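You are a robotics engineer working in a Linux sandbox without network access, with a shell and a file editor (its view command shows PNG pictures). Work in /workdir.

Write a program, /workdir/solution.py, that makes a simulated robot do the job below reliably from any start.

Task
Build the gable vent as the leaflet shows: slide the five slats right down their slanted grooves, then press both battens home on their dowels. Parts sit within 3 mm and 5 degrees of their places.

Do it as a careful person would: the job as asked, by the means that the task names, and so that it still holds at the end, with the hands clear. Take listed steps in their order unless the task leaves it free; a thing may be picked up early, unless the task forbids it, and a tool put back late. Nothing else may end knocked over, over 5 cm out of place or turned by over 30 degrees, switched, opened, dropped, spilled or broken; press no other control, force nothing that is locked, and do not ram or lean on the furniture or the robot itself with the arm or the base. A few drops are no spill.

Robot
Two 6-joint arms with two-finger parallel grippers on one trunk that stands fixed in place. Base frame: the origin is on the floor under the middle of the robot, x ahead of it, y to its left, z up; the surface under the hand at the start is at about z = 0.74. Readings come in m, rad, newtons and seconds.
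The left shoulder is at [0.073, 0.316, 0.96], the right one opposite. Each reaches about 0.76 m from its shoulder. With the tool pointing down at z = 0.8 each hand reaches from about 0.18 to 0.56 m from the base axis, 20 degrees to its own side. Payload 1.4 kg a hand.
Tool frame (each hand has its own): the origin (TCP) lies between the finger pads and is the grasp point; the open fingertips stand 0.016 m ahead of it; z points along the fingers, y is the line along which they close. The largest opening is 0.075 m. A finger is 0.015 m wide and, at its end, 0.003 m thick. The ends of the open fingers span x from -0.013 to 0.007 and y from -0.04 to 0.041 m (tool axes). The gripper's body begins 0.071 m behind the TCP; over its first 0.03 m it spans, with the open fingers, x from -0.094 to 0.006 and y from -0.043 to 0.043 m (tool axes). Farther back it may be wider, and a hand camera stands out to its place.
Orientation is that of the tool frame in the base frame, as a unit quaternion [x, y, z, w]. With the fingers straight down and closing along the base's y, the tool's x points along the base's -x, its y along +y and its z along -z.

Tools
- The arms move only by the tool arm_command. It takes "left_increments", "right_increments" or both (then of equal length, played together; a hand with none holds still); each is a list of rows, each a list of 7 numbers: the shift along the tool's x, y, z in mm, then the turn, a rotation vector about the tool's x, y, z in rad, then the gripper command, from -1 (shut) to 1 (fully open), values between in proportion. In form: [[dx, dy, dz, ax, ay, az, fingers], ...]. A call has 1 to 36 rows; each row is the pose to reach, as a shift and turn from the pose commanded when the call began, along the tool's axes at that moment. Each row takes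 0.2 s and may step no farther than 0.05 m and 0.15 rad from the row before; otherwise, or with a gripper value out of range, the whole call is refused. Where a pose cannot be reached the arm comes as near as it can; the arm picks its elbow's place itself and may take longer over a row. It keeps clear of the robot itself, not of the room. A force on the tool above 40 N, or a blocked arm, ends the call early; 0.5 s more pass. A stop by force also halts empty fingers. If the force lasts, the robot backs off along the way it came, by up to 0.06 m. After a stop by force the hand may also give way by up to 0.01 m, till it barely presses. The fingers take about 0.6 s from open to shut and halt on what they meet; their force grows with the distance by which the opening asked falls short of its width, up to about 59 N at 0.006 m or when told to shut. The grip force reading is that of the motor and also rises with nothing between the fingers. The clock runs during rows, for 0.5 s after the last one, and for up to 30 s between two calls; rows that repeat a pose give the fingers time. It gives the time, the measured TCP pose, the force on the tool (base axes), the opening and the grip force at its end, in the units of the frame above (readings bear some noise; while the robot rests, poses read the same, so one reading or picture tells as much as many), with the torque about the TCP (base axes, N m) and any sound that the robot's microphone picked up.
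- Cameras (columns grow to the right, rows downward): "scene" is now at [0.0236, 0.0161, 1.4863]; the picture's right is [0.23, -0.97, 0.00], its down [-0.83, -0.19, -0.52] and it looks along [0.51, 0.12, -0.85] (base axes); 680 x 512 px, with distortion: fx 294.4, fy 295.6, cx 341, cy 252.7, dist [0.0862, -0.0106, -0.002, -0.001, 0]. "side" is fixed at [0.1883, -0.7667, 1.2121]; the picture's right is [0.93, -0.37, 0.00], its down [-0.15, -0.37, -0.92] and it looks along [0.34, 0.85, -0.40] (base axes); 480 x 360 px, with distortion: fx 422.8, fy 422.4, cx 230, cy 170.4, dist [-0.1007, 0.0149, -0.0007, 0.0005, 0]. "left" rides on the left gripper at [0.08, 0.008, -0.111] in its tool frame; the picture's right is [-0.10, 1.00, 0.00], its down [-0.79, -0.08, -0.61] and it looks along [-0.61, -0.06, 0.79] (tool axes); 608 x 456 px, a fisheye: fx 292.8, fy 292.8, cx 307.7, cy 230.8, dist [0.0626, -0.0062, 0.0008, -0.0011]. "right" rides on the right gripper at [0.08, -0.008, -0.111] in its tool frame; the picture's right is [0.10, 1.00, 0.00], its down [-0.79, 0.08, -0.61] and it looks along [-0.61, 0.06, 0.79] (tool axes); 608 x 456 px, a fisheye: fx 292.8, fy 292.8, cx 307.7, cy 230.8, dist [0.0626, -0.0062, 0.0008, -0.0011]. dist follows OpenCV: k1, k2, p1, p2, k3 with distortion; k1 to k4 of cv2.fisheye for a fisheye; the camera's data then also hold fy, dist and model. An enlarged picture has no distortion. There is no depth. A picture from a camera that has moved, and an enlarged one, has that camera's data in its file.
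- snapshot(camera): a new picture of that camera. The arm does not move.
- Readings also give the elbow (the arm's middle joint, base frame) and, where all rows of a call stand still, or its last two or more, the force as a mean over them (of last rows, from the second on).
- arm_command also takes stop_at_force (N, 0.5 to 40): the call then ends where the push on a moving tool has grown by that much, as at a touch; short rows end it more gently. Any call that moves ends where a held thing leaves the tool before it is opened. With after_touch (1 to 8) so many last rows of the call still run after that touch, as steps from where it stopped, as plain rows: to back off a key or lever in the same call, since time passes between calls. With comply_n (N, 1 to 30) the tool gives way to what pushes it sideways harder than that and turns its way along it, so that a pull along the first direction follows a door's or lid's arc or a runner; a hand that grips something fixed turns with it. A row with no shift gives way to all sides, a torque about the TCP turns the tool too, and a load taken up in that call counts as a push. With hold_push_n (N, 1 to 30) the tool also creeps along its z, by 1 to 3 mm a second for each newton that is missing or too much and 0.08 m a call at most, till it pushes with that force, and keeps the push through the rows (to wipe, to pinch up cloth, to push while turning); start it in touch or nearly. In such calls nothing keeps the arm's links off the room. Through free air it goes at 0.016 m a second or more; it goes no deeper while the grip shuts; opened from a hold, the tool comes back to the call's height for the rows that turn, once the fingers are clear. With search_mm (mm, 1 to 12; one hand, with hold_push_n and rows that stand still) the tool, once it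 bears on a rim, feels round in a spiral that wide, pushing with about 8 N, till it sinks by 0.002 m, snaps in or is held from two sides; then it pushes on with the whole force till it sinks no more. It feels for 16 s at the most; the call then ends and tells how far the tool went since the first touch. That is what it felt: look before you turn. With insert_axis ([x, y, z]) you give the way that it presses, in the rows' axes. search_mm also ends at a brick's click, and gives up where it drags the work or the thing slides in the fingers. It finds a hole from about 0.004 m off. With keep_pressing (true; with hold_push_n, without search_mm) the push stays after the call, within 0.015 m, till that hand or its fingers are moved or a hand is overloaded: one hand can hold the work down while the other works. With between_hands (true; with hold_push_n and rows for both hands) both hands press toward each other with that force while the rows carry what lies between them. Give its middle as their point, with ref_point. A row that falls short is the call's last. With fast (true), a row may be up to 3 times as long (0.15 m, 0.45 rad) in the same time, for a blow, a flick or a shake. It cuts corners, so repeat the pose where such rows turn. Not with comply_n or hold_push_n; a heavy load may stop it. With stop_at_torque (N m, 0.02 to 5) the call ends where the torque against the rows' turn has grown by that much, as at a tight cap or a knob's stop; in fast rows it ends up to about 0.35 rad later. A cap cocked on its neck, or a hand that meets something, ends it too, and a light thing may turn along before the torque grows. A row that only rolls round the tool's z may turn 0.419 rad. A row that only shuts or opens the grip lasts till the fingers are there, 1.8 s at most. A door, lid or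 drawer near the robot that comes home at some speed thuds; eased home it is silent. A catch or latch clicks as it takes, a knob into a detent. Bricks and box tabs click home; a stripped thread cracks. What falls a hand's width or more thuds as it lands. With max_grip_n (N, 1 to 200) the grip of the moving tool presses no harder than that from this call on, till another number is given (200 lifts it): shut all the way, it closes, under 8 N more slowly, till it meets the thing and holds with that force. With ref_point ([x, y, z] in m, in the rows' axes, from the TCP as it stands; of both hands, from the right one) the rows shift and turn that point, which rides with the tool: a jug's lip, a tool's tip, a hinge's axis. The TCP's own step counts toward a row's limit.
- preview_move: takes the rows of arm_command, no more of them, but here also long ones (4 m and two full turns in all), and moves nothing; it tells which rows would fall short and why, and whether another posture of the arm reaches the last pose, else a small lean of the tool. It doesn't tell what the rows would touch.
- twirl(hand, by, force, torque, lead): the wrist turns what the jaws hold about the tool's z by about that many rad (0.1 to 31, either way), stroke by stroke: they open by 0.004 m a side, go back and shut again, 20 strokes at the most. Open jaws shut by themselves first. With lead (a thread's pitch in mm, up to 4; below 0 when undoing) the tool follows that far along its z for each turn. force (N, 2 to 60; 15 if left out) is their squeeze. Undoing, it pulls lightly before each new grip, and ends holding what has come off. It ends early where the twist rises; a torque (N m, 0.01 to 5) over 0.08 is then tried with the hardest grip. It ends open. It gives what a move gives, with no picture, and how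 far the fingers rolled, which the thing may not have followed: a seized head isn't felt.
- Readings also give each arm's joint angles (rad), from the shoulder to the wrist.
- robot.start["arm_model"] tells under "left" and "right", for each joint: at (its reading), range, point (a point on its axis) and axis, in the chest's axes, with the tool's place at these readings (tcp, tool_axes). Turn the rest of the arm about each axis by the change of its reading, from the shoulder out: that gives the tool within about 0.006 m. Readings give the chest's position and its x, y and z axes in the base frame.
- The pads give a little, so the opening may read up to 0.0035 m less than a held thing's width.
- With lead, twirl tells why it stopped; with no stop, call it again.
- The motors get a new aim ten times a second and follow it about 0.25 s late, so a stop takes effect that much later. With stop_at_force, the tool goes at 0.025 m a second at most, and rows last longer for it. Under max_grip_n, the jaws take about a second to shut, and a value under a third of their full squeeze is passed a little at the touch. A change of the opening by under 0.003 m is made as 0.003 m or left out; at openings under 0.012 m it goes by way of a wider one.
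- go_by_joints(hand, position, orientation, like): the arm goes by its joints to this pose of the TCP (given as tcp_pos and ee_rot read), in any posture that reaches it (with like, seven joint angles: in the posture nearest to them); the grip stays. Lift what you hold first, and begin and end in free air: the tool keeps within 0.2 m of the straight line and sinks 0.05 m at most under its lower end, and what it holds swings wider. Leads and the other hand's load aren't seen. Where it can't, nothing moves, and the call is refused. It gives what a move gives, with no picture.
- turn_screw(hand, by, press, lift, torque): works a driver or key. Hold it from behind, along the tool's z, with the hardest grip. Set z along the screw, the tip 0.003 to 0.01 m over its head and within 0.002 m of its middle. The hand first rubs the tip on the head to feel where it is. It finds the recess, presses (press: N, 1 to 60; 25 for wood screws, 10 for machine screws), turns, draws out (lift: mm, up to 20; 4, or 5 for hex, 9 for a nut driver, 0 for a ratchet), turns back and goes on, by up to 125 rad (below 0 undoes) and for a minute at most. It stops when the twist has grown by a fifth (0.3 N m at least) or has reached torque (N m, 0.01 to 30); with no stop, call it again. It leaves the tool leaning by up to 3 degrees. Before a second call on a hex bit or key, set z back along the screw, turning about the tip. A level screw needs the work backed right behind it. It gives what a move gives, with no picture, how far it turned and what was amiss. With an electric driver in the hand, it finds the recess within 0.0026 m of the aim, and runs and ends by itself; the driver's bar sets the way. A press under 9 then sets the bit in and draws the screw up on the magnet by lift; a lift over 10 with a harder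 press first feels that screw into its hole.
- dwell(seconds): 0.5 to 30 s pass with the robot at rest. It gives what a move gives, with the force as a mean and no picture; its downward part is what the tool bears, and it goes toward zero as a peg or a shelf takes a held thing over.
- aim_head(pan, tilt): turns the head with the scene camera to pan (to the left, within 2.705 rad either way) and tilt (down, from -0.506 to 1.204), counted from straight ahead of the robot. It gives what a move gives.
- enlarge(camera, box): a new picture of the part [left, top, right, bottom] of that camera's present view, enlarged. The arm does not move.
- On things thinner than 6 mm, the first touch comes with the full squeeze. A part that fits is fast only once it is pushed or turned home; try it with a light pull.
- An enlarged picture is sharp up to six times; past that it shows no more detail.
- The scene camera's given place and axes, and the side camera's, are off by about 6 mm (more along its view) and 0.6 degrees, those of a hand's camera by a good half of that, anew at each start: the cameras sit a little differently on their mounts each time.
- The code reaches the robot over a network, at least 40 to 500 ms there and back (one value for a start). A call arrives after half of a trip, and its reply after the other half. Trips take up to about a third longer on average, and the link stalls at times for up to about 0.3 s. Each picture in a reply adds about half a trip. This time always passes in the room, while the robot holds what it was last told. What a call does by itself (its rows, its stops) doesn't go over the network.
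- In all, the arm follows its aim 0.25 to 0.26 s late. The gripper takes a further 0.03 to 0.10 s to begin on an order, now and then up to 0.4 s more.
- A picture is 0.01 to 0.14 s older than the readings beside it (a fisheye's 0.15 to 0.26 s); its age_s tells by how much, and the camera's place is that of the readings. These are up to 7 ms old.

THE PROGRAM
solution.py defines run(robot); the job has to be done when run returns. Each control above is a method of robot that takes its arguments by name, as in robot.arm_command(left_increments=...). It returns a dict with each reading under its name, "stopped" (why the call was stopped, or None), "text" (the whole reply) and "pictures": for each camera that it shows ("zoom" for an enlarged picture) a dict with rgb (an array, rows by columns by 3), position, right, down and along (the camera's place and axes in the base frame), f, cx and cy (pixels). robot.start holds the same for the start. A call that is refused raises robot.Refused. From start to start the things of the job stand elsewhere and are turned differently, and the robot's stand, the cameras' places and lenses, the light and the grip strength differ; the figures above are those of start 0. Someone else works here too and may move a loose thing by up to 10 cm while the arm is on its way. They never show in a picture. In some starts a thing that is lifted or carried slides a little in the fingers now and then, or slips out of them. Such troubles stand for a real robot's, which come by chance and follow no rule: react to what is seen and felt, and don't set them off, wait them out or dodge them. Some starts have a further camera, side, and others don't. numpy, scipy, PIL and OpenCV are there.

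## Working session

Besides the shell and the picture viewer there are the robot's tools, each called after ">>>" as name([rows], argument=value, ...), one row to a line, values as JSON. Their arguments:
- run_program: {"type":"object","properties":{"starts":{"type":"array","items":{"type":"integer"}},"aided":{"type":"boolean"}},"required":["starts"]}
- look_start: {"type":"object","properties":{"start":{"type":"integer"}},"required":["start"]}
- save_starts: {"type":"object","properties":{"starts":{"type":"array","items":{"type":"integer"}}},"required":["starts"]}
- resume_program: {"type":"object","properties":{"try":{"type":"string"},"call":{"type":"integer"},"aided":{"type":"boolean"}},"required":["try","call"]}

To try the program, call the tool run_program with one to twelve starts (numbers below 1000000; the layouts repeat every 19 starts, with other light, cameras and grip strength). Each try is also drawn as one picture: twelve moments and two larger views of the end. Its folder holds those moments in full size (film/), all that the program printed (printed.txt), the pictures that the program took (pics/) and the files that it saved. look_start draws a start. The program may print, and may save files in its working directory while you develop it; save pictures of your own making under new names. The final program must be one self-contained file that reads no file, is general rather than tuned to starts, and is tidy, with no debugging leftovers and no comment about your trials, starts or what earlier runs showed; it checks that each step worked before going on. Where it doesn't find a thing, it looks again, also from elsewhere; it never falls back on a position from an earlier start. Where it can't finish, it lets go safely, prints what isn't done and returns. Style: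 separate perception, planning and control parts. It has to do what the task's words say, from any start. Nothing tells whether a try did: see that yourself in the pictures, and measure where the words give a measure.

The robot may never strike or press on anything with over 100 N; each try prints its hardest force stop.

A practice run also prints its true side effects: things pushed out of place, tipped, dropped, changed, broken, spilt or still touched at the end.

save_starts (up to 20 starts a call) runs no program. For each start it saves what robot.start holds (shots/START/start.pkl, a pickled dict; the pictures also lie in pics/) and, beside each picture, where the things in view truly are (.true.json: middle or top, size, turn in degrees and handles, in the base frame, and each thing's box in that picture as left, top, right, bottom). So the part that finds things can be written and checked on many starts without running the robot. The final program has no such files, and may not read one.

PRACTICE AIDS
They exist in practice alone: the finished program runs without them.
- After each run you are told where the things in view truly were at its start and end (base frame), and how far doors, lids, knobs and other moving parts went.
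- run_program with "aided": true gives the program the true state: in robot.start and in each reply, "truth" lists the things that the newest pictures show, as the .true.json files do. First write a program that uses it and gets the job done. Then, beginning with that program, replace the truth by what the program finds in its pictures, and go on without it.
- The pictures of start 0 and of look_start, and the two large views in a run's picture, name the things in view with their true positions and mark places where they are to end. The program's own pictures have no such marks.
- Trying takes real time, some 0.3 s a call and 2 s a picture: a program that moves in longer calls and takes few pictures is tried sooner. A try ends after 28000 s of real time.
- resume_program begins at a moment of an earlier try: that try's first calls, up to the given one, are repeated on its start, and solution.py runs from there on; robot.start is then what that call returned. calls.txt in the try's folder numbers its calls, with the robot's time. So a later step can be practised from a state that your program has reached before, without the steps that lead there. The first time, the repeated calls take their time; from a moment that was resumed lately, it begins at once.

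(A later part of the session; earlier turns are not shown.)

View /workdir/v/m0.png

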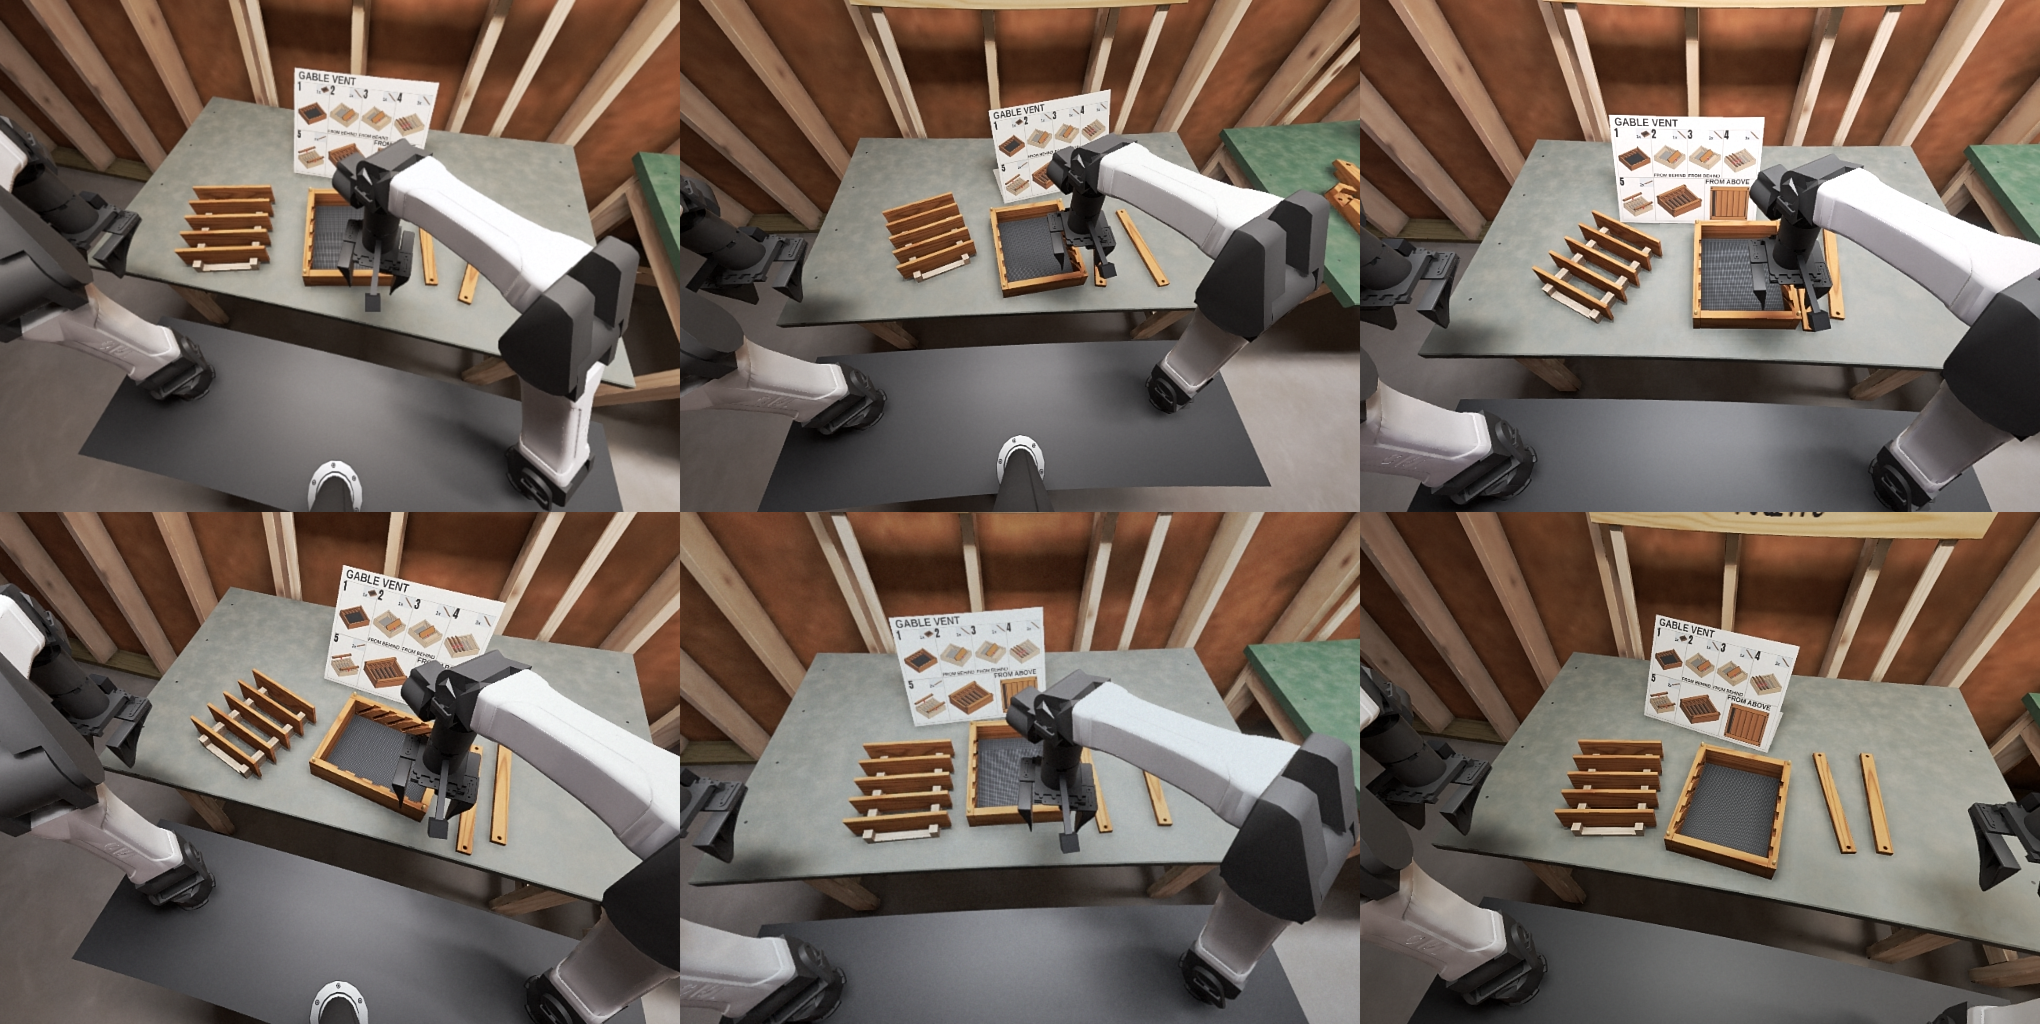

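View /workdir/v/m6.png

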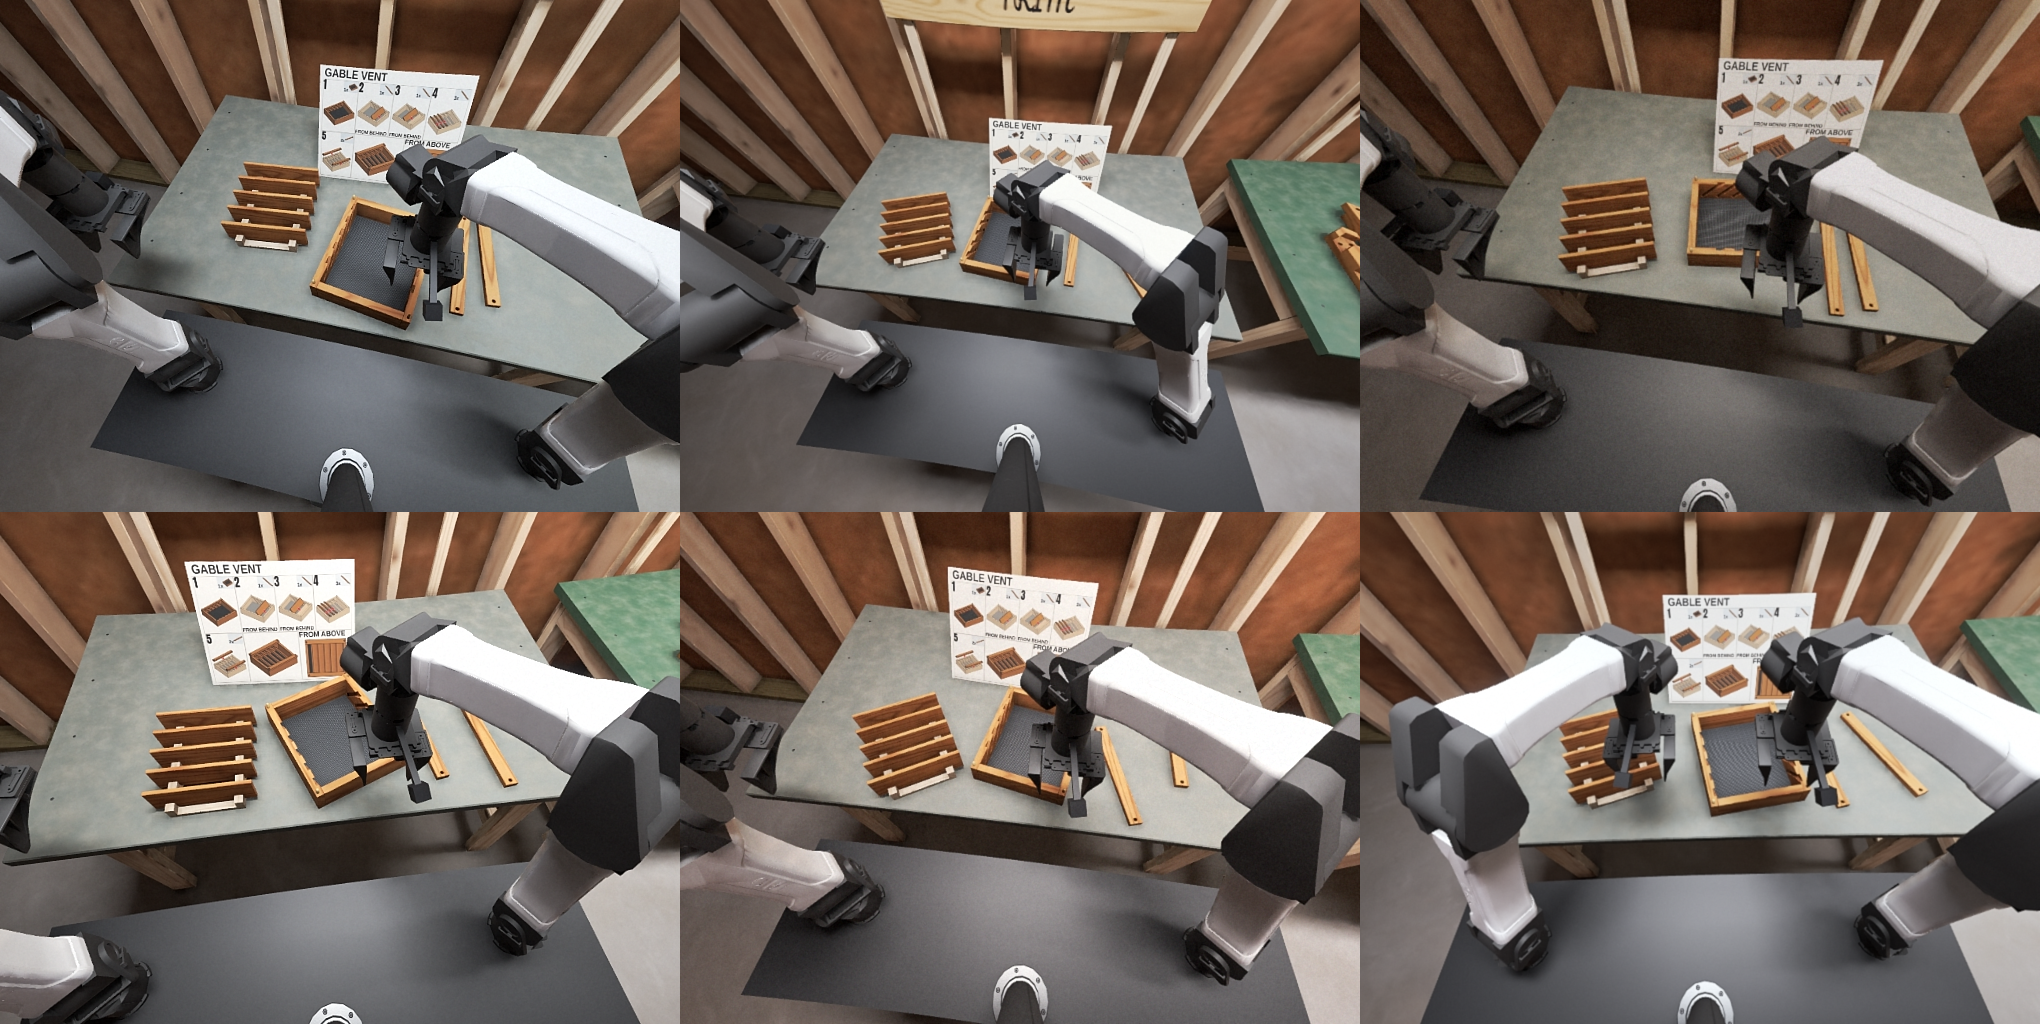

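View /workdir/v/m12.png

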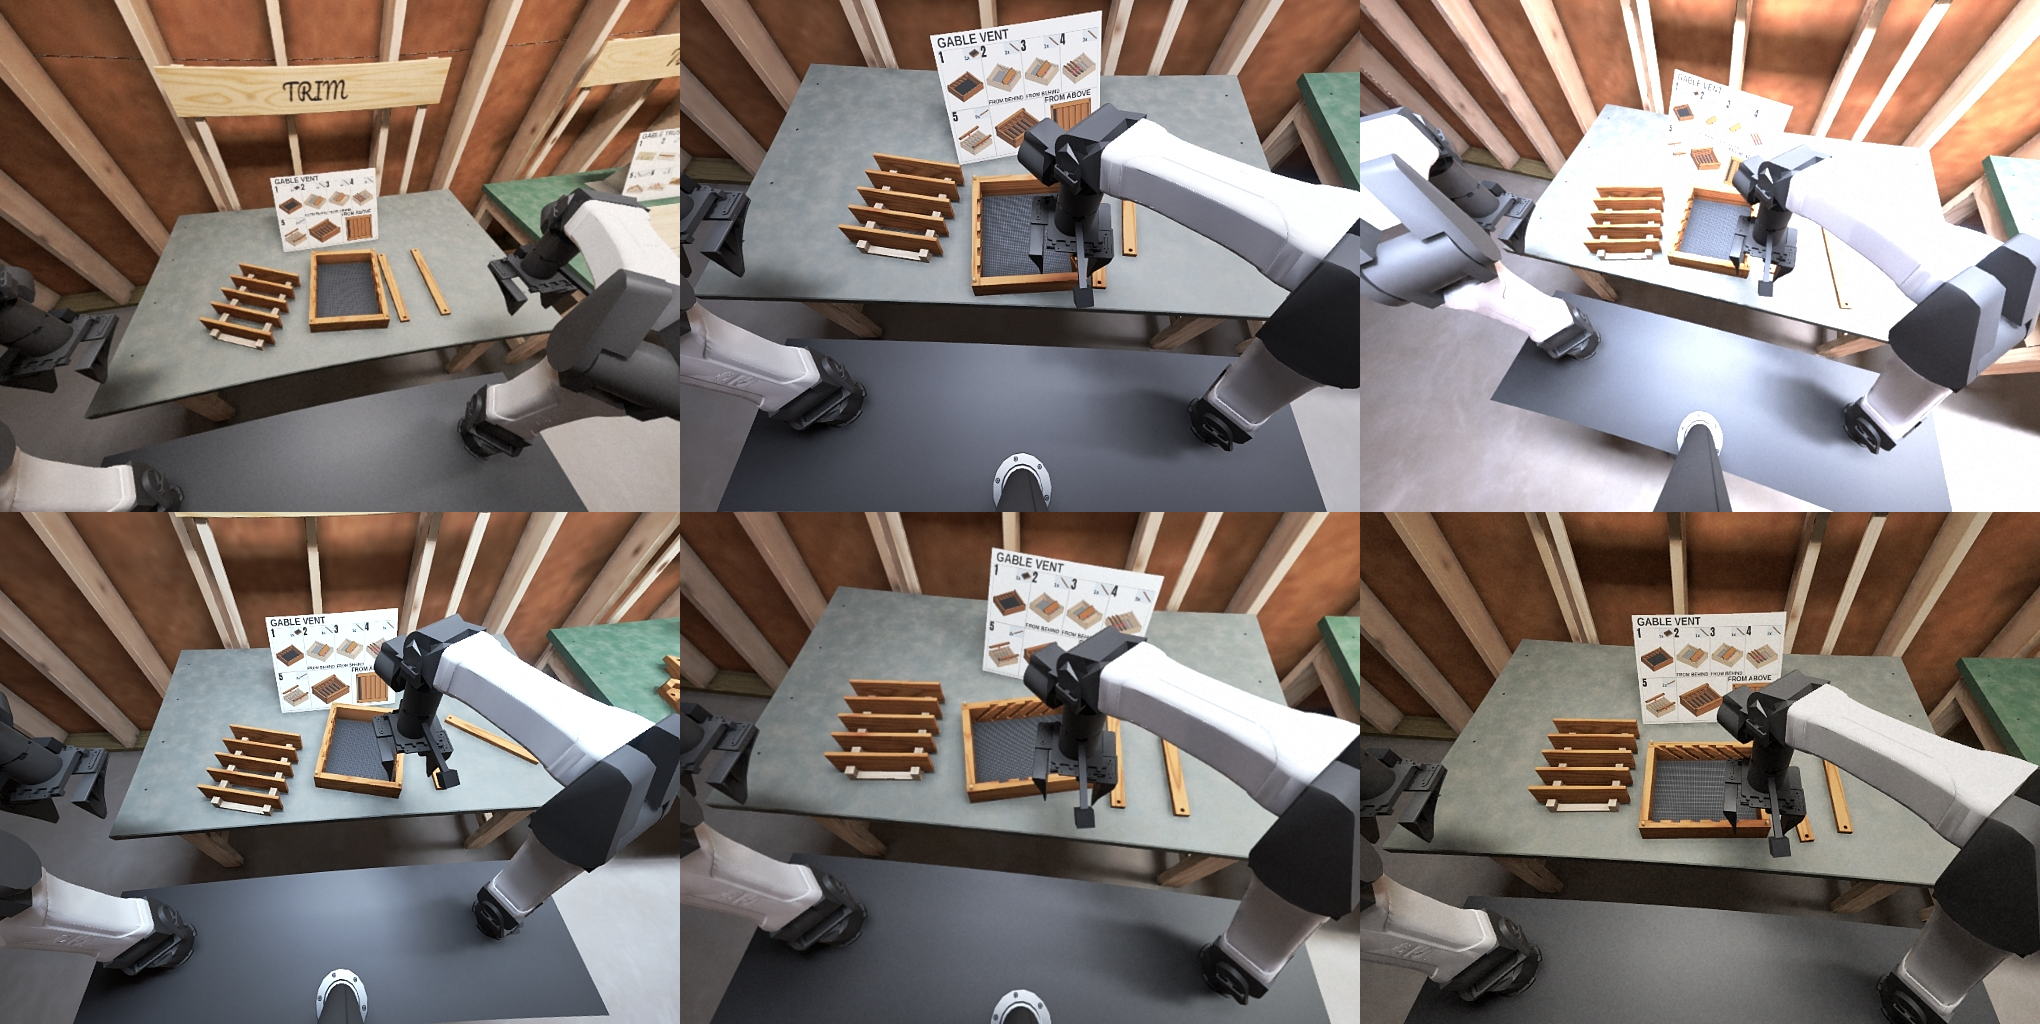

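```bash
cd /workdir; cat > solution.py <<'EOF'
import numpy as np, cv2, pickle
def run(robot):
    print(robot.start.get('truth'))
    print([a for a in dir(robot) if not a.startswith('_')])
    out={}
    def z(name,cam,box):
        r=robot.enlarge(camera=cam,box=box)
        p=r['pictures']['zoom']
        print(name,r['time_s'] if 'time_s' in r else None,{k:(v if k!='rgb' else v.shape) for k,v in p.items()})
        print(r['text'])
        out[name]=p
    z('leaf','scene',[270,90,450,250])
    z('leaf2','scene',[285,110,365,190])
    z('leaf3','scene',[345,120,425,200])
    z('leaf4','scene',[275,160,375,240])
    z('frame','scene',[290,220,450,380])
    z('frame2','scene',[290,280,380,370])
    z('frame3','scene',[360,240,450,330])
    z('rack','scene',[180,210,330,340])
    z('bat','scene',[440,220,550,350])
    r=robot.snapshot(camera='side')
    z('side','side',[100,100,340,280])
    pickle.dump(out,open('zooms.pkl','wb'))
EOF
```

```text
(no output)
```

>>> run_program(starts=[5], aided=true)

```text
start 5: the program ran to its end; ended at 2 s after 11 calls; force stops 0; side effects: none; picture: runs/002_start5/film.png
truly, at the start (base frame, m): vent frame middle [0.485, 0.008, 0.779], turned -97.0 degrees; cedar slat middle [0.385, 0.301, 0.787], turned -81.0 degrees; cedar slat middle [0.44, 0.309, 0.787], turned -81.0 degrees; cedar slat middle [0.494, 0.318, 0.787], turned -81.0 degrees; cedar slat middle [0.548, 0.327, 0.787], turned -81.0 degrees; cedar slat middle [0.603, 0.336, 0.787], turned -81.0 degrees; cedar batten middle [0.563, -0.25, 0.748], turned -80.0 degrees; cedar batten middle [0.579, -0.357, 0.748], turned -90.0 degrees; slat rack middle [0.494, 0.318, 0.757], turned -81.0 degrees
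truly, at the end (base frame, m): vent frame middle [0.485, 0.008, 0.779], turned -97.0 degrees; cedar slat middle [0.385, 0.301, 0.787], turned -81.0 degrees; cedar slat middle [0.44, 0.309, 0.787], turned -81.0 degrees; cedar slat middle [0.494, 0.318, 0.787], turned -81.0 degrees; cedar slat middle [0.548, 0.327, 0.787], turned -81.0 degrees; cedar slat middle [0.603, 0.336, 0.787], turned -81.0 degrees; cedar batten middle [0.563, -0.25, 0.748], turned -80.0 degrees; cedar batten middle [0.579, -0.357, 0.748], turned -90.0 degrees; slat rack middle [0.494, 0.318, 0.757], turned -81.0 degrees
ne {'position': array([0.0318, 0.0132, 1.4951]), 'right': array([ 0.168 , -0.9858,  0.    ]), 'down': array([-0.7747, -0.1321, -0.6183]), 'along': array([ 0.6095,  0.1039, -0.7859]), 'f': 2142.0, 'cx': 52.8, 'cy': 854.7, 'age_s': 0.12, 'rgb': (513, 680, 3)}
6.57 times; it has an f, cx and cy of its own
leaf4 None {'position': array([0.0318, 0.0132, 1.4951]), 'right': array([ 0.168 , -0.9858,  0.    ]), 'down': array([-0.7747, -0.1321, -0.6183]), 'along': array([ 0.6095,  0.1039, -0.7859]), 'f': 2118.7, 'cx': 443.0, 'cy': 594.7, 'age_s': 0.103, 'rgb': (513, 680, 3)}
6.50 times; it has an f, cx and cy of its own
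frame None {'position': array([0.0318, 0.0132, 1.4951]), 'right': array([ 0.168 , -0.9858,  0.    ]), 'down': array([-0.7747, -0.1321, -0.6183]), 'along': array([ 0.6095,  0.1039, -0.7859]), 'f': 1059.4, 'cx': 247.0, 'cy': 105.5, 'age_s': 0.093, 'rgb': (513, 680, 3)}
3.25 times; it has an f, cx and cy of its own
frame2 None {'position': array([0.0318, 0.0132, 1.4951]), 'right': array([ 0.168 , -0.9858,  0.    ]), 'down': array([-0.7747, -0.1321, -0.6183]), 'along': array([ 0.6095,  0.1039, -0.7859]), 'f': 1886.0, 'cx': 374.1, 'cy': -157.0, 'age_s': 0.106, 'rgb': (513, 680, 3)}
5.79 times; it has an f, cx and cy of its own
frame3 None {'position': array([0.0318, 0.0132, 1.4951]), 'right': array([ 0.168 , -0.9858,  0.    ]), 'down': array([-0.7747, -0.1321, -0.6183]), 'along': array([ 0.6095,  0.1039, -0.7859]), 'f': 1872.9, 'cx': -24.9, 'cy': 72.5, 'age_s': 0.119, 'rgb': (513, 680, 3)}
5.75 times; it has an f, cx and cy of its own
rack None {'position': array([0.0318, 0.0132, 1.4951]), 'right': array([ 0.168 , -0.9858,  0.    ]), 'down': array([-0.7747, -0.1321, -0.6183]), 'along': array([ 0.6095,  0.1039, -0.7859]), 'f': 1297.6, 'cx': 675.5, 'cy': 168.7, 'age_s': 0.118, 'rgb': (513, 680, 3)}
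3.98 times; it has an f, cx and cy of its own
bat None {'position': array([0.0318, 0.0132, 1.4951]), 'right': array([ 0.168 , -0.9858,  0.    ]), 'down': array([-0.7747, -0.1321, -0.6183]), 'along': array([ 0.6095,  0.1039, -0.7859]), 'f': 1306.4, 'cx': -262.3, 'cy': 129.2, 'age_s': 0.098, 'rgb': (513, 680, 3)}
4.01 times; it has an f, cx and cy of its own
side None {'position': array([0.2732, 0.9269, 1.2409]), 'right': array([-0.9655, -0.2604,  0.    ]), 'down': array([-0.1024,  0.3798, -0.9194]), 'along': array([ 0.2394, -0.8877, -0.3934]), 'f': 900.2, 'cx': 260.1, 'cy': 139.6, 'age_s': 0.112, 'rgb': (358, 480, 3)}
1.96 times; it has an f, cx and cy of its own
```

```bash
cd /workdir; ls -R runs/002_start5 | head -60; head -c 3000 runs/002_start5/printed.txt; cat runs/002_start5/calls.txt
```

```text
runs/002_start5:
calls.txt
film
film.png
pics
printed.txt
solution.py
zooms.pkl

runs/002_start5/film:
00_0s.png
01_0s.png
02_0s.png
03_0s.png
04_0s.png
05_0s.png
06_2s.png
07_2s.png
08_2s.png
09_2s.png
10_2s.png
11_2s.png

runs/002_start5/pics:
000_left.json
000_left.png
000_right.json
000_right.png
000_scene.json
000_scene.png
000_side.json
000_side.png
001_zoom.json
001_zoom.png
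002_zoom.json
002_zoom.png
003_zoom.json
003_zoom.png
004_zoom.json
004_zoom.png
005_zoom.json
005_zoom.png
006_zoom.json
006_zoom.png
007_zoom.json
007_zoom.png
008_zoom.json
008_zoom.png
009_zoom.json
009_zoom.png
010_side.json
010_side.png
011_zoom.json
011_zoom.png
[{'name': 'vent frame', 'centre': [0.485, 0.008, 0.779], 'size': [0.254, 0.305, 0.078], 'yaw': -97.0, 'tilt': 0, 'foot_top_z': [0.74, 0.818]}, {'name': 'cedar slat', 'centre': [0.385, 0.301, 0.787], 'size': [0.228, 0.01, 0.07], 'yaw': -81.0, 'tilt': 0, 'foot_top_z': [0.752, 0.822]}, {'name': 'cedar slat', 'centre': [0.44, 0.309, 0.787], 'size': [0.228, 0.01, 0.07], 'yaw': -81.0, 'tilt': 0, 'foot_top_z': [0.752, 0.822]}, {'name': 'cedar slat', 'centre': [0.494, 0.318, 0.787], 'size': [0.228, 0.01, 0.07], 'yaw': -81.0, 'tilt': 0, 'foot_top_z': [0.752, 0.822]}, {'name': 'cedar slat', 'centre': [0.548, 0.327, 0.787], 'size': [0.228, 0.01, 0.07], 'yaw': -81.0, 'tilt': 0, 'foot_top_z': [0.752, 0.822]}, {'name': 'cedar slat', 'centre': [0.603, 0.336, 0.787], 'size': [0.228, 0.01, 0.07], 'yaw': -81.0, 'tilt': 0, 'foot_top_z': [0.752, 0.822]}, {'name': 'cedar batten', 'centre': [0.563, -0.25, 0.748], 'size': [0.032, 0.305, 0.016], 'yaw': -80.0, 'tilt': 0, 'foot_top_z': [0.74, 0.756]}, {'name': 'cedar batten', 'centre': [0.579, -0.357, 0.748], 'size': [0.032, 0.305, 0.016], 'yaw': -90.0, 'tilt': 0, 'foot_top_z': [0.74, 0.756]}, {'name': 'slat rack', 'centre': [0.494, 0.318, 0.757], 'size': [0.169, 0.27, 0.034], 'yaw': -81.0, 'tilt': 0, 'foot_top_z': [0.74, 0.774]}]
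['Refused', 'start']
leaf None {'position': array([0.0318, 0.0133, 1.4951]), 'right': array([ 0.168 , -0.9858,  0.    ]), 'down': array([-0.7747, -0.1321, -0.6183]), 'along': array([ 0.6095,  0.1039, -0.7859]), 'f': 1073.6, 'cx': 278.3, 'cy': 521.6, 'age_s': 0.091, 'rgb': (513, 680, 3)}
3.29 times; it has an f, cx and cy of its own
leaf2 None {'position': array([0.0318, 0.0132, 1.4951]), 'right': array([ 0.1681, -0.9858,  0.    ]), 'down': array([-0.7747, -0.1321, -0.6183]), 'along': array([ 0.6095,  0.1039, -0.7859]), 'f': 2154.9, 'cx': 444.5, 'cy': 922.7, 'age_s': 0.094, 'rgb': (513, 680, 3)}
6.61 times; it has an f, cx and cy of its own
leaf3 None {'position': array([0.0318, 0.0132, 1.4951]), 'right': array([ 0.168 , -0.9858,  0.    ]), 'down': array([-0.7747, -0.1321, -0.6183]), 'along': array([ 0.6095,  0.1039, -0.7859]), 'f': 2142.0, 'cx': 52.8, 'cy': 854.7, 'age_s': 0.12, 'rgb': (513, 680, 3)}
6.57 times; it has an f, cx and cy of its own
leaf4 None {'position': array([0.0318, 0.0132, 1.4951]), 'right': array([ 0.168 , -0.9858,  0.    ]), 'down': array([-0.7747, -0.1321, -0.6183]), 'along': array([ 0.6095,  0.1039, -0.7859]), 'f': 2118.7, 'cx': 443.0, 'cy': 594.7, 'age_s': 0.103, 'rgb': (513, 680, 3)}
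6.50 times; it has an f, cx and cy of its own
frame None {'position': array([0.0318, 0.0132, 1.4951]), 'right': array([ 0.168 , -0.9858,  0.    ]), 'down': array([-0.7747, -0.1321, -0.6183]), 'along': array([ 0.6095,  0.1039, -0.7859]), 'f': 1059.4, 'cx': 247.0, 'cy': 105.5, 'age_s': 0.093, 'rgb': (513, 680, 3)}
3.25 times; it has an f, cx and cy of its own
frame2 None {'position': array([0.0318, 0.0132, 1.4951]), 'right': array([ 0.168 , -0.9858,  0.    ]), 'down': array([-0.7747, -0.1321, 1 0.1 s enlarge
2 0.3 s enlarge
3 0.4 s enlarge
4 0.6 s enlarge
5 0.8 s enlarge
6 0.9 s enlarge
7 1.1 s enlarge
8 1.3 s enlarge
9 1.5 s enlarge
10 1.7 s snapshot
11 1.9 s enlarge
```

```bash
cd /workdir; cat > mos.py <<'EOF'
import sys,cv2,numpy as np
# usage: mos.py out cols scale files...
out,cols,sc=sys.argv[1],int(sys.argv[2]),float(sys.argv[3])
ims=[cv2.imread(f) for f in sys.argv[4:]]
ims=[cv2.resize(i,None,fx=sc,fy=sc,interpolation=cv2.INTER_CUBIC if sc>1 else cv2.INTER_AREA) for i in ims]
H=max(i.shape[0] for i in ims);W=max(i.shape[1] for i in ims)
rows=(len(ims)+cols-1)//cols
M=np.zeros((rows*H,cols*W,3),np.uint8)
for k,i in enumerate(ims):
    cv2.putText(i,sys.argv[4+k].split('/')[-1][:-4],(4,14),0,0.45,(0,255,255),1)
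    M[(k//cols)*H:(k//cols)*H+i.shape[0],(k%cols)*W:(k%cols)*W+i.shape[1]]=i
cv2.imwrite(out,M)
EOF
P=runs/002_start5/pics; python3 mos.py v/a.png 2 1.3 $P/00[1-4]_zoom.png; python3 mos.py v/b.png 2 1.3 $P/00[5-8]_zoom.png
```

```text
(no output)
```

View /workdir/v/a.png

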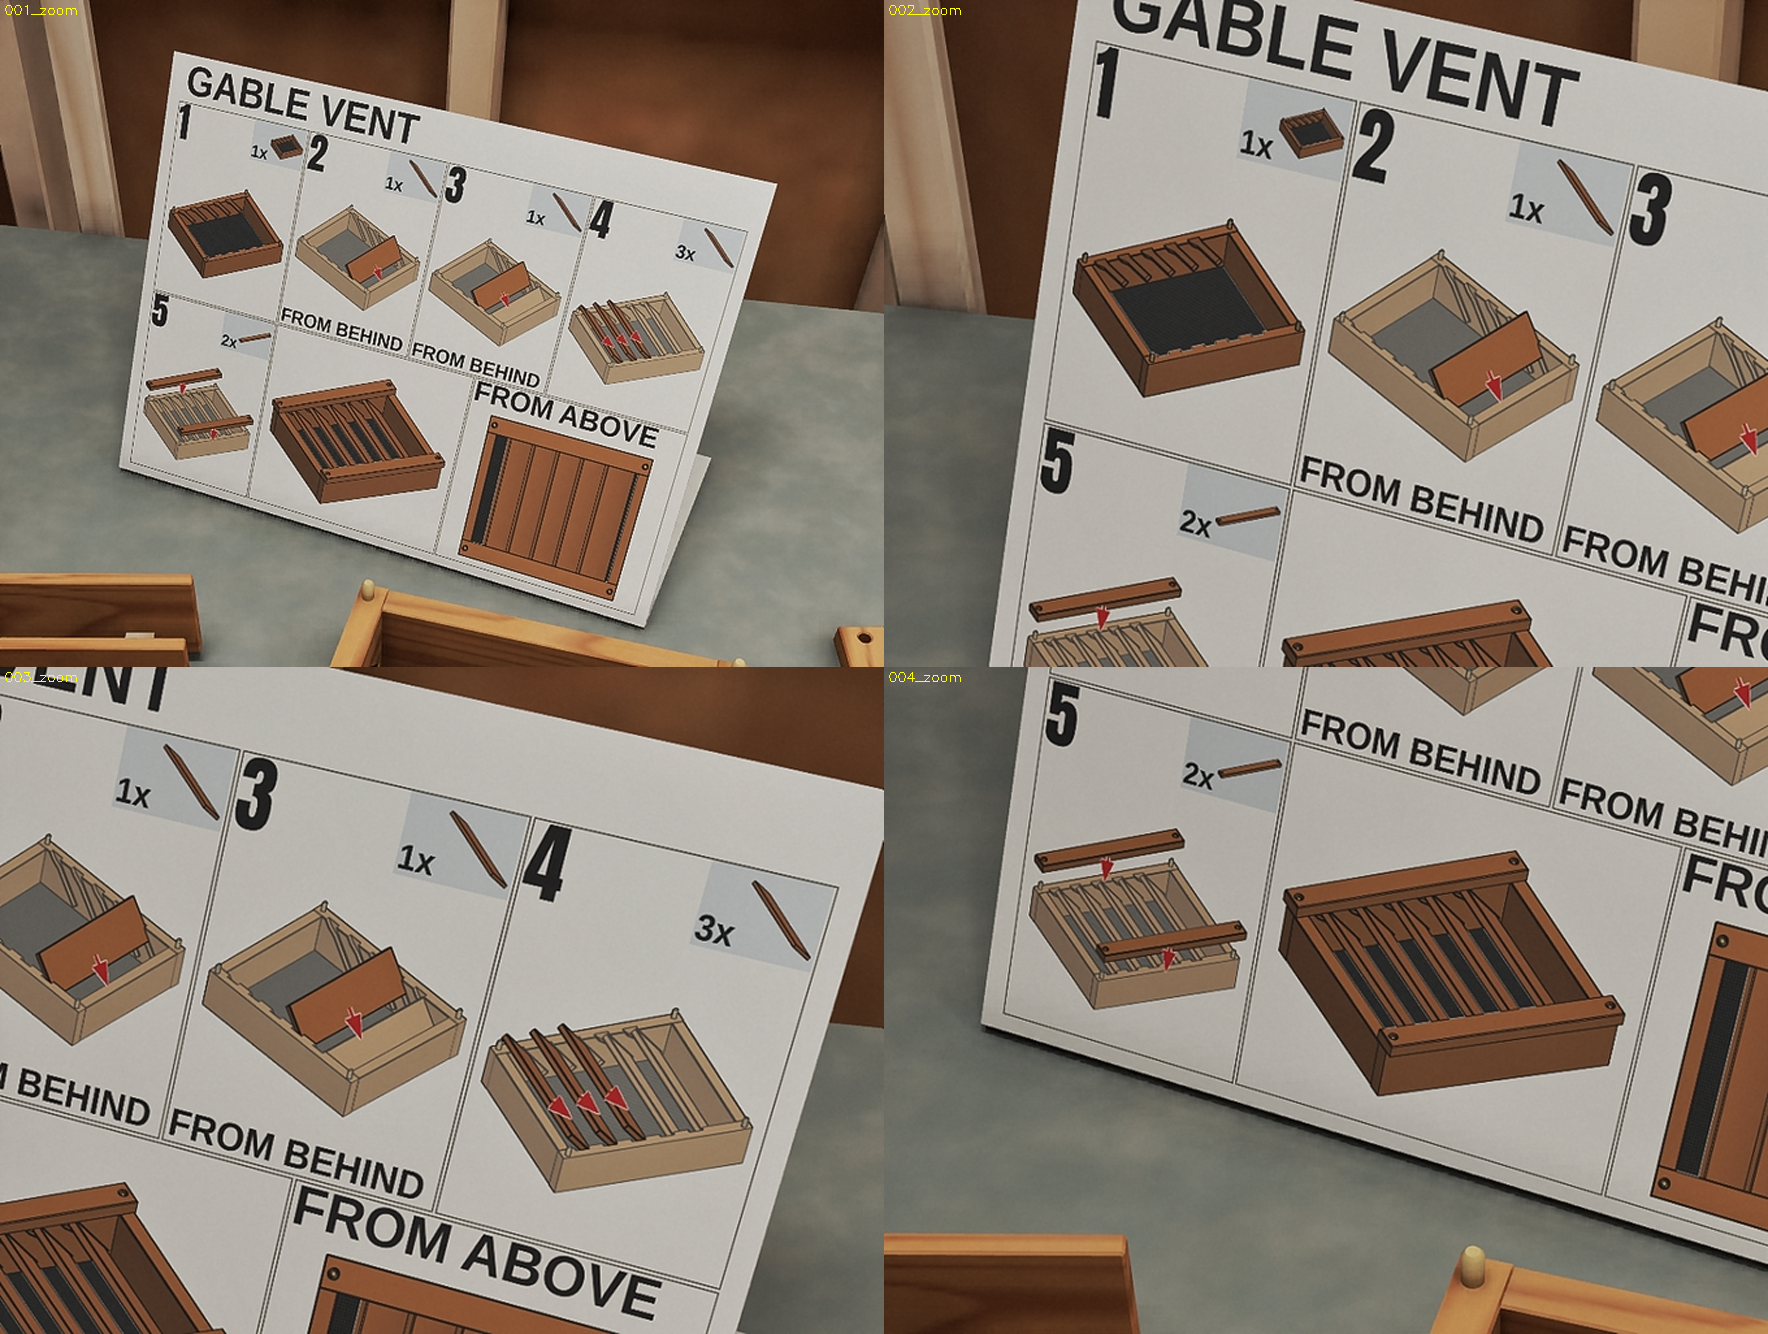

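View /workdir/v/b.png

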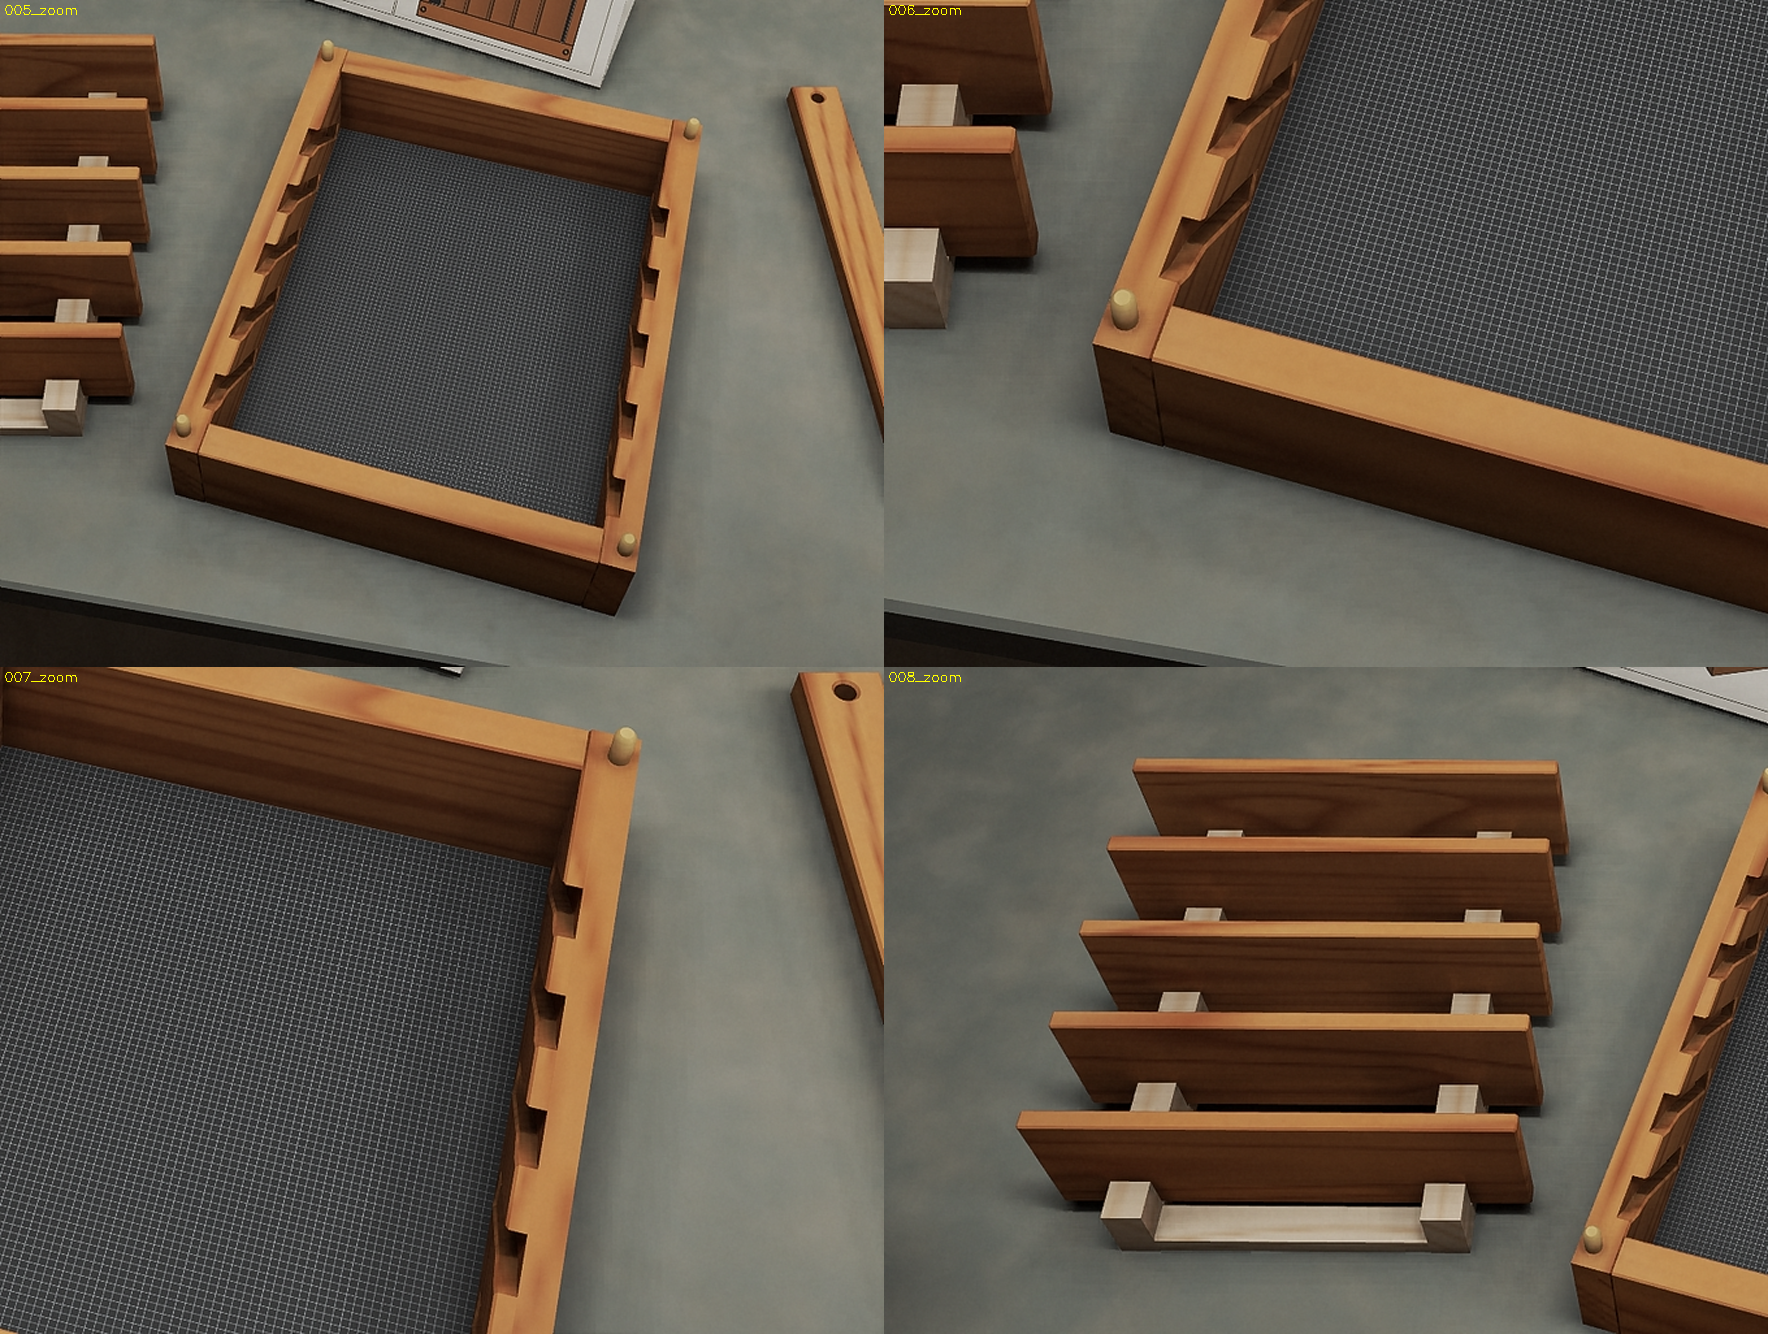

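```bash
cd /workdir; cat > solution.py <<'EOF'
import numpy as np, cv2, pickle
from scipy.spatial.transform import Rotation as Rot
def proj(p,X):
    d=np.array(X)-p['position']
    x,y,z=d@p['right'],d@p['down'],d@p['along']
    a,b=x/z,y/z
    k=p['dist']; r2=a*a+b*b
    s=1+k[0]*r2+k[1]*r2*r2
    return np.array([p['f']*a*s+p['cx'],p['fy']*b*s+p['cy']])
def run(robot):
    st=robot.start
    T=st['truth']
    fr=[t for t in T if t['name']=='vent frame'][0]
    r=robot.go_by_joints(hand='right',position=[0.22,-0.5,1.0],orientation=[0,1,0,0])
    print(r['text'])
    r=robot.snapshot(camera='scene')
    p=r['pictures']['scene']
    c=np.array(fr['centre']); a=np.radians(fr['yaw'])
    ex=np.array([np.cos(a),np.sin(a),0]);ey=np.array([-np.sin(a),np.cos(a),0])
    def z(X,w,cam='scene',p=p):
        u=proj(p,X)
        robot.enlarge(camera=cam,box=[int(u[0]-w),int(u[1]-w*.75),int(u[0]+w),int(u[1]+w*.75)])
    z(c,110)
    for sx in(-1,1):
        for sy in (-1,1):
            z(c+sx*0.1*ex+sy*0.08*ey,56)
    for t in T:
        if 'batten' in t['name']: z(t['centre'],90)
    r=robot.snapshot(camera='side')
    z(c,90,'side',r['pictures']['side'])
    z(c,45,'side',r['pictures']['side'])
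EOF
```

```text
(no output)
```

>>> run_program(starts=[17,16], aided=true)

```text
start 17: the program ran to its end; ended at 5 s after 12 calls; force stops 0; side effects: none; picture: runs/003_start17/film.png
truly, at the start (base frame, m): vent frame middle [0.472, 0.026, 0.779], turned -175.0 degrees; cedar slat middle [0.42, 0.329, 0.787], turned -86.0 degrees; cedar slat middle [0.475, 0.333, 0.787], turned -86.0 degrees; cedar slat middle [0.53, 0.336, 0.787], turned -86.0 degrees; cedar slat middle [0.584, 0.34, 0.787], turned -86.0 degrees; cedar slat middle [0.639, 0.344, 0.787], turned -86.0 degrees; cedar batten middle [0.504, -0.206, 0.748], turned -81.0 degrees; cedar batten middle [0.536, -0.324, 0.748], turned -89.0 degrees; slat rack middle [0.53, 0.336, 0.757], turned -86.0 degrees
truly, at the end (base frame, m): vent frame middle [0.472, 0.026, 0.779], turned -175.0 degrees; cedar slat middle [0.42, 0.329, 0.787], turned -86.0 degrees; cedar slat middle [0.475, 0.333, 0.787], turned -86.0 degrees; cedar slat middle [0.53, 0.336, 0.787], turned -86.0 degrees; cedar slat middle [0.584, 0.34, 0.787], turned -86.0 degrees; cedar slat middle [0.639, 0.344, 0.787], turned -86.0 degrees; cedar batten middle [0.504, -0.206, 0.748], turned -81.0 degrees; cedar batten middle [0.536, -0.324, 0.748], turned -89.0 degrees; slat rack middle [0.53, 0.336, 0.757], turned -86.0 degrees
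time_s: 1.8
left_tcp_pos: [0.2262, 0.5034, 0.9767]
left_ee_rot: [-0.001, 1.0, 0.005, -0.001]
left_ft_force: [-0.5, 0.3, 0.6]
left_moment: [0.01, 0.01, 0.01]
left_finger_gap: 0.075
left_grip_force: 0.1
left_joint angles: [-0.764, 0.072, 0.0, 1.766, 1.299, 1.58, -0.763]
left_elbow: [0.0882, 0.327, 1.223]
right_tcp_pos: [0.2213, -0.5038, 0.9991]
right_ee_rot: [-0.001, 1.0, -0.008, 0.0]
right_ft_force: [0.9, -0.7, 0.5]
right_moment: [-0.09, 0.01, 0.02]
right_finger_gap: 0.075
right_grip_force: 0.0
right_joint angles: [-0.775, 0.056, 0.0, 1.691, 1.384, 1.581, -0.777]
right_elbow: [0.0851, -0.3241, 1.2238]
chest position: [0.0, 0.0, 0.9598]
chest axes: [[1.0, -0.0001, 0.0], [0.0001, 1.0, 0.0], [0.0, 0.0, 1.0]]
head pan, tilt: [0.072, 0.962]

start 16: the program ran to its end; ended at 6 s after 12 calls; force stops 0; side effects: none; picture: runs/003_start16/film.png
truly, at the start (base frame, m): vent frame middle [0.497, 0.042, 0.779], turned 14.0 degrees; cedar slat middle [0.402, 0.376, 0.787], turned -85.0 degrees; cedar slat middle [0.457, 0.381, 0.787], turned -85.0 degrees; cedar slat middle [0.512, 0.387, 0.787], turned -85.0 degrees; cedar slat middle [0.567, 0.392, 0.787], turned -85.0 degrees; cedar slat middle [0.621, 0.397, 0.787], turned -85.0 degrees; cedar batten middle [0.514, -0.185, 0.748], turned -89.0 degrees; cedar batten middle [0.509, -0.325, 0.748], turned 92.0 degrees; slat rack middle [0.512, 0.387, 0.757], turned -85.0 degrees
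truly, at the end (base frame, m): vent frame middle [0.497, 0.042, 0.779], turned 14.0 degrees; cedar slat middle [0.402, 0.376, 0.787], turned -85.0 degrees; cedar slat middle [0.457, 0.381, 0.787], turned -85.0 degrees; cedar slat middle [0.512, 0.387, 0.787], turned -85.0 degrees; cedar slat middle [0.567, 0.392, 0.787], turned -85.0 degrees; cedar slat middle [0.621, 0.397, 0.787], turned -85.0 degrees; cedar batten middle [0.514, -0.185, 0.748], turned -89.0 degrees; cedar batten middle [0.509, -0.325, 0.748], turned 92.0 degrees; slat rack middle [0.512, 0.387, 0.757], turned -85.0 degrees
time_s: 1.9
left_tcp_pos: [0.2132, 0.5126, 0.9785]
left_ee_rot: [0.0, 1.0, 0.007, -0.005]
left_ft_force: [-0.3, 0.1, -1.0]
left_moment: [-0.01, 0.05, -0.03]
left_finger_gap: 0.075
left_grip_force: 0.0
left_joint angles: [-0.813, 0.065, 0.0, 1.766, 1.307, 1.588, -0.813]
left_elbow: [0.0857, 0.327, 1.223]
right_tcp_pos: [0.2202, -0.5036, 0.9998]
right_ee_rot: [0.003, 1.0, -0.01, -0.004]
right_ft_force: [1.5, -1.1, 0.2]
right_moment: [-0.12, 0.04, -0.04]
right_finger_gap: 0.075
right_grip_force: 0.0
right_joint angles: [-0.773, 0.058, 0.0, 1.691, 1.388, 1.592, -0.768]
right_elbow: [0.0851, -0.324, 1.224]
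chest position: [-0.0001, 0.0001, 0.9602]
chest axes: [[1.0, -0.0001, 0.0], [0.0001, 1.0, 0.0], [0.0, 0.0, 1.0]]
head pan, tilt: [0.096, 1.037]
```

>>> look_start(start=17)

```text
time_s: 0.0
left_tcp_pos: [0.2261, 0.5035, 0.9767]
left_ee_rot: [-0.001, 1.0, 0.005, -0.001]
left_ft_force: [0.6, 0.8, 0.9]
left_moment: [-0.01, -0.01, 0.0]
left_finger_gap: 0.075
left_grip_force: 0.1
left_joint angles: [-0.764, 0.072, 0.0, 1.766, 1.299, 1.58, -0.763]
left_elbow: [0.0882, 0.327, 1.223]
right_tcp_pos: [0.2654, -0.0671, 0.9791]
right_ee_rot: [-0.001, 1.0, 0.002, 0.003]
right_ft_force: [-0.1, 1.3, -0.1]
right_moment: [0.01, -0.02, -0.01]
right_finger_gap: 0.075
right_grip_force: 0.1
right_joint angles: [0.752, 0.258, 0.0, 1.536, 1.34, 1.574, 0.75]
right_elbow: [0.124, -0.24, 1.2152]
chest position: [0.0, 0.0, 0.9598]
chest axes: [[1.0, 0.0, 0.0], [0.0, 1.0, 0.0], [0.0, 0.0, 1.0]]
head pan, tilt: [0.072, 0.962]
pictures: runs/004_start17/pics/000_scene.png, runs/004_start17/pics/000_right.png, runs/004_start17/pics/000_left.png, runs/004_start17/pics/000_side.png
```

```bash
cd /workdir; P=runs/003_start17/pics; ls $P; python3 mos.py v/a.png 2 1.4 $P/00[4-7]_zoom.png; python3 mos.py v/b.png 3 1 $P/003_zoom.png $P/00[89]_zoom.png $P/01*_zoom.png runs/004_start17/pics/000_scene.png
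```

```text
000_left.json
000_left.png
000_right.json
000_right.png
000_scene.json
000_scene.png
000_side.json
000_side.png
002_scene.json
002_scene.png
003_zoom.json
003_zoom.png
004_zoom.json
004_zoom.png
005_zoom.json
005_zoom.png
006_zoom.json
006_zoom.png
007_zoom.json
007_zoom.png
008_zoom.json
008_zoom.png
009_zoom.json
009_zoom.png
010_side.json
010_side.png
011_zoom.json
011_zoom.png
012_zoom.json
012_zoom.png
```

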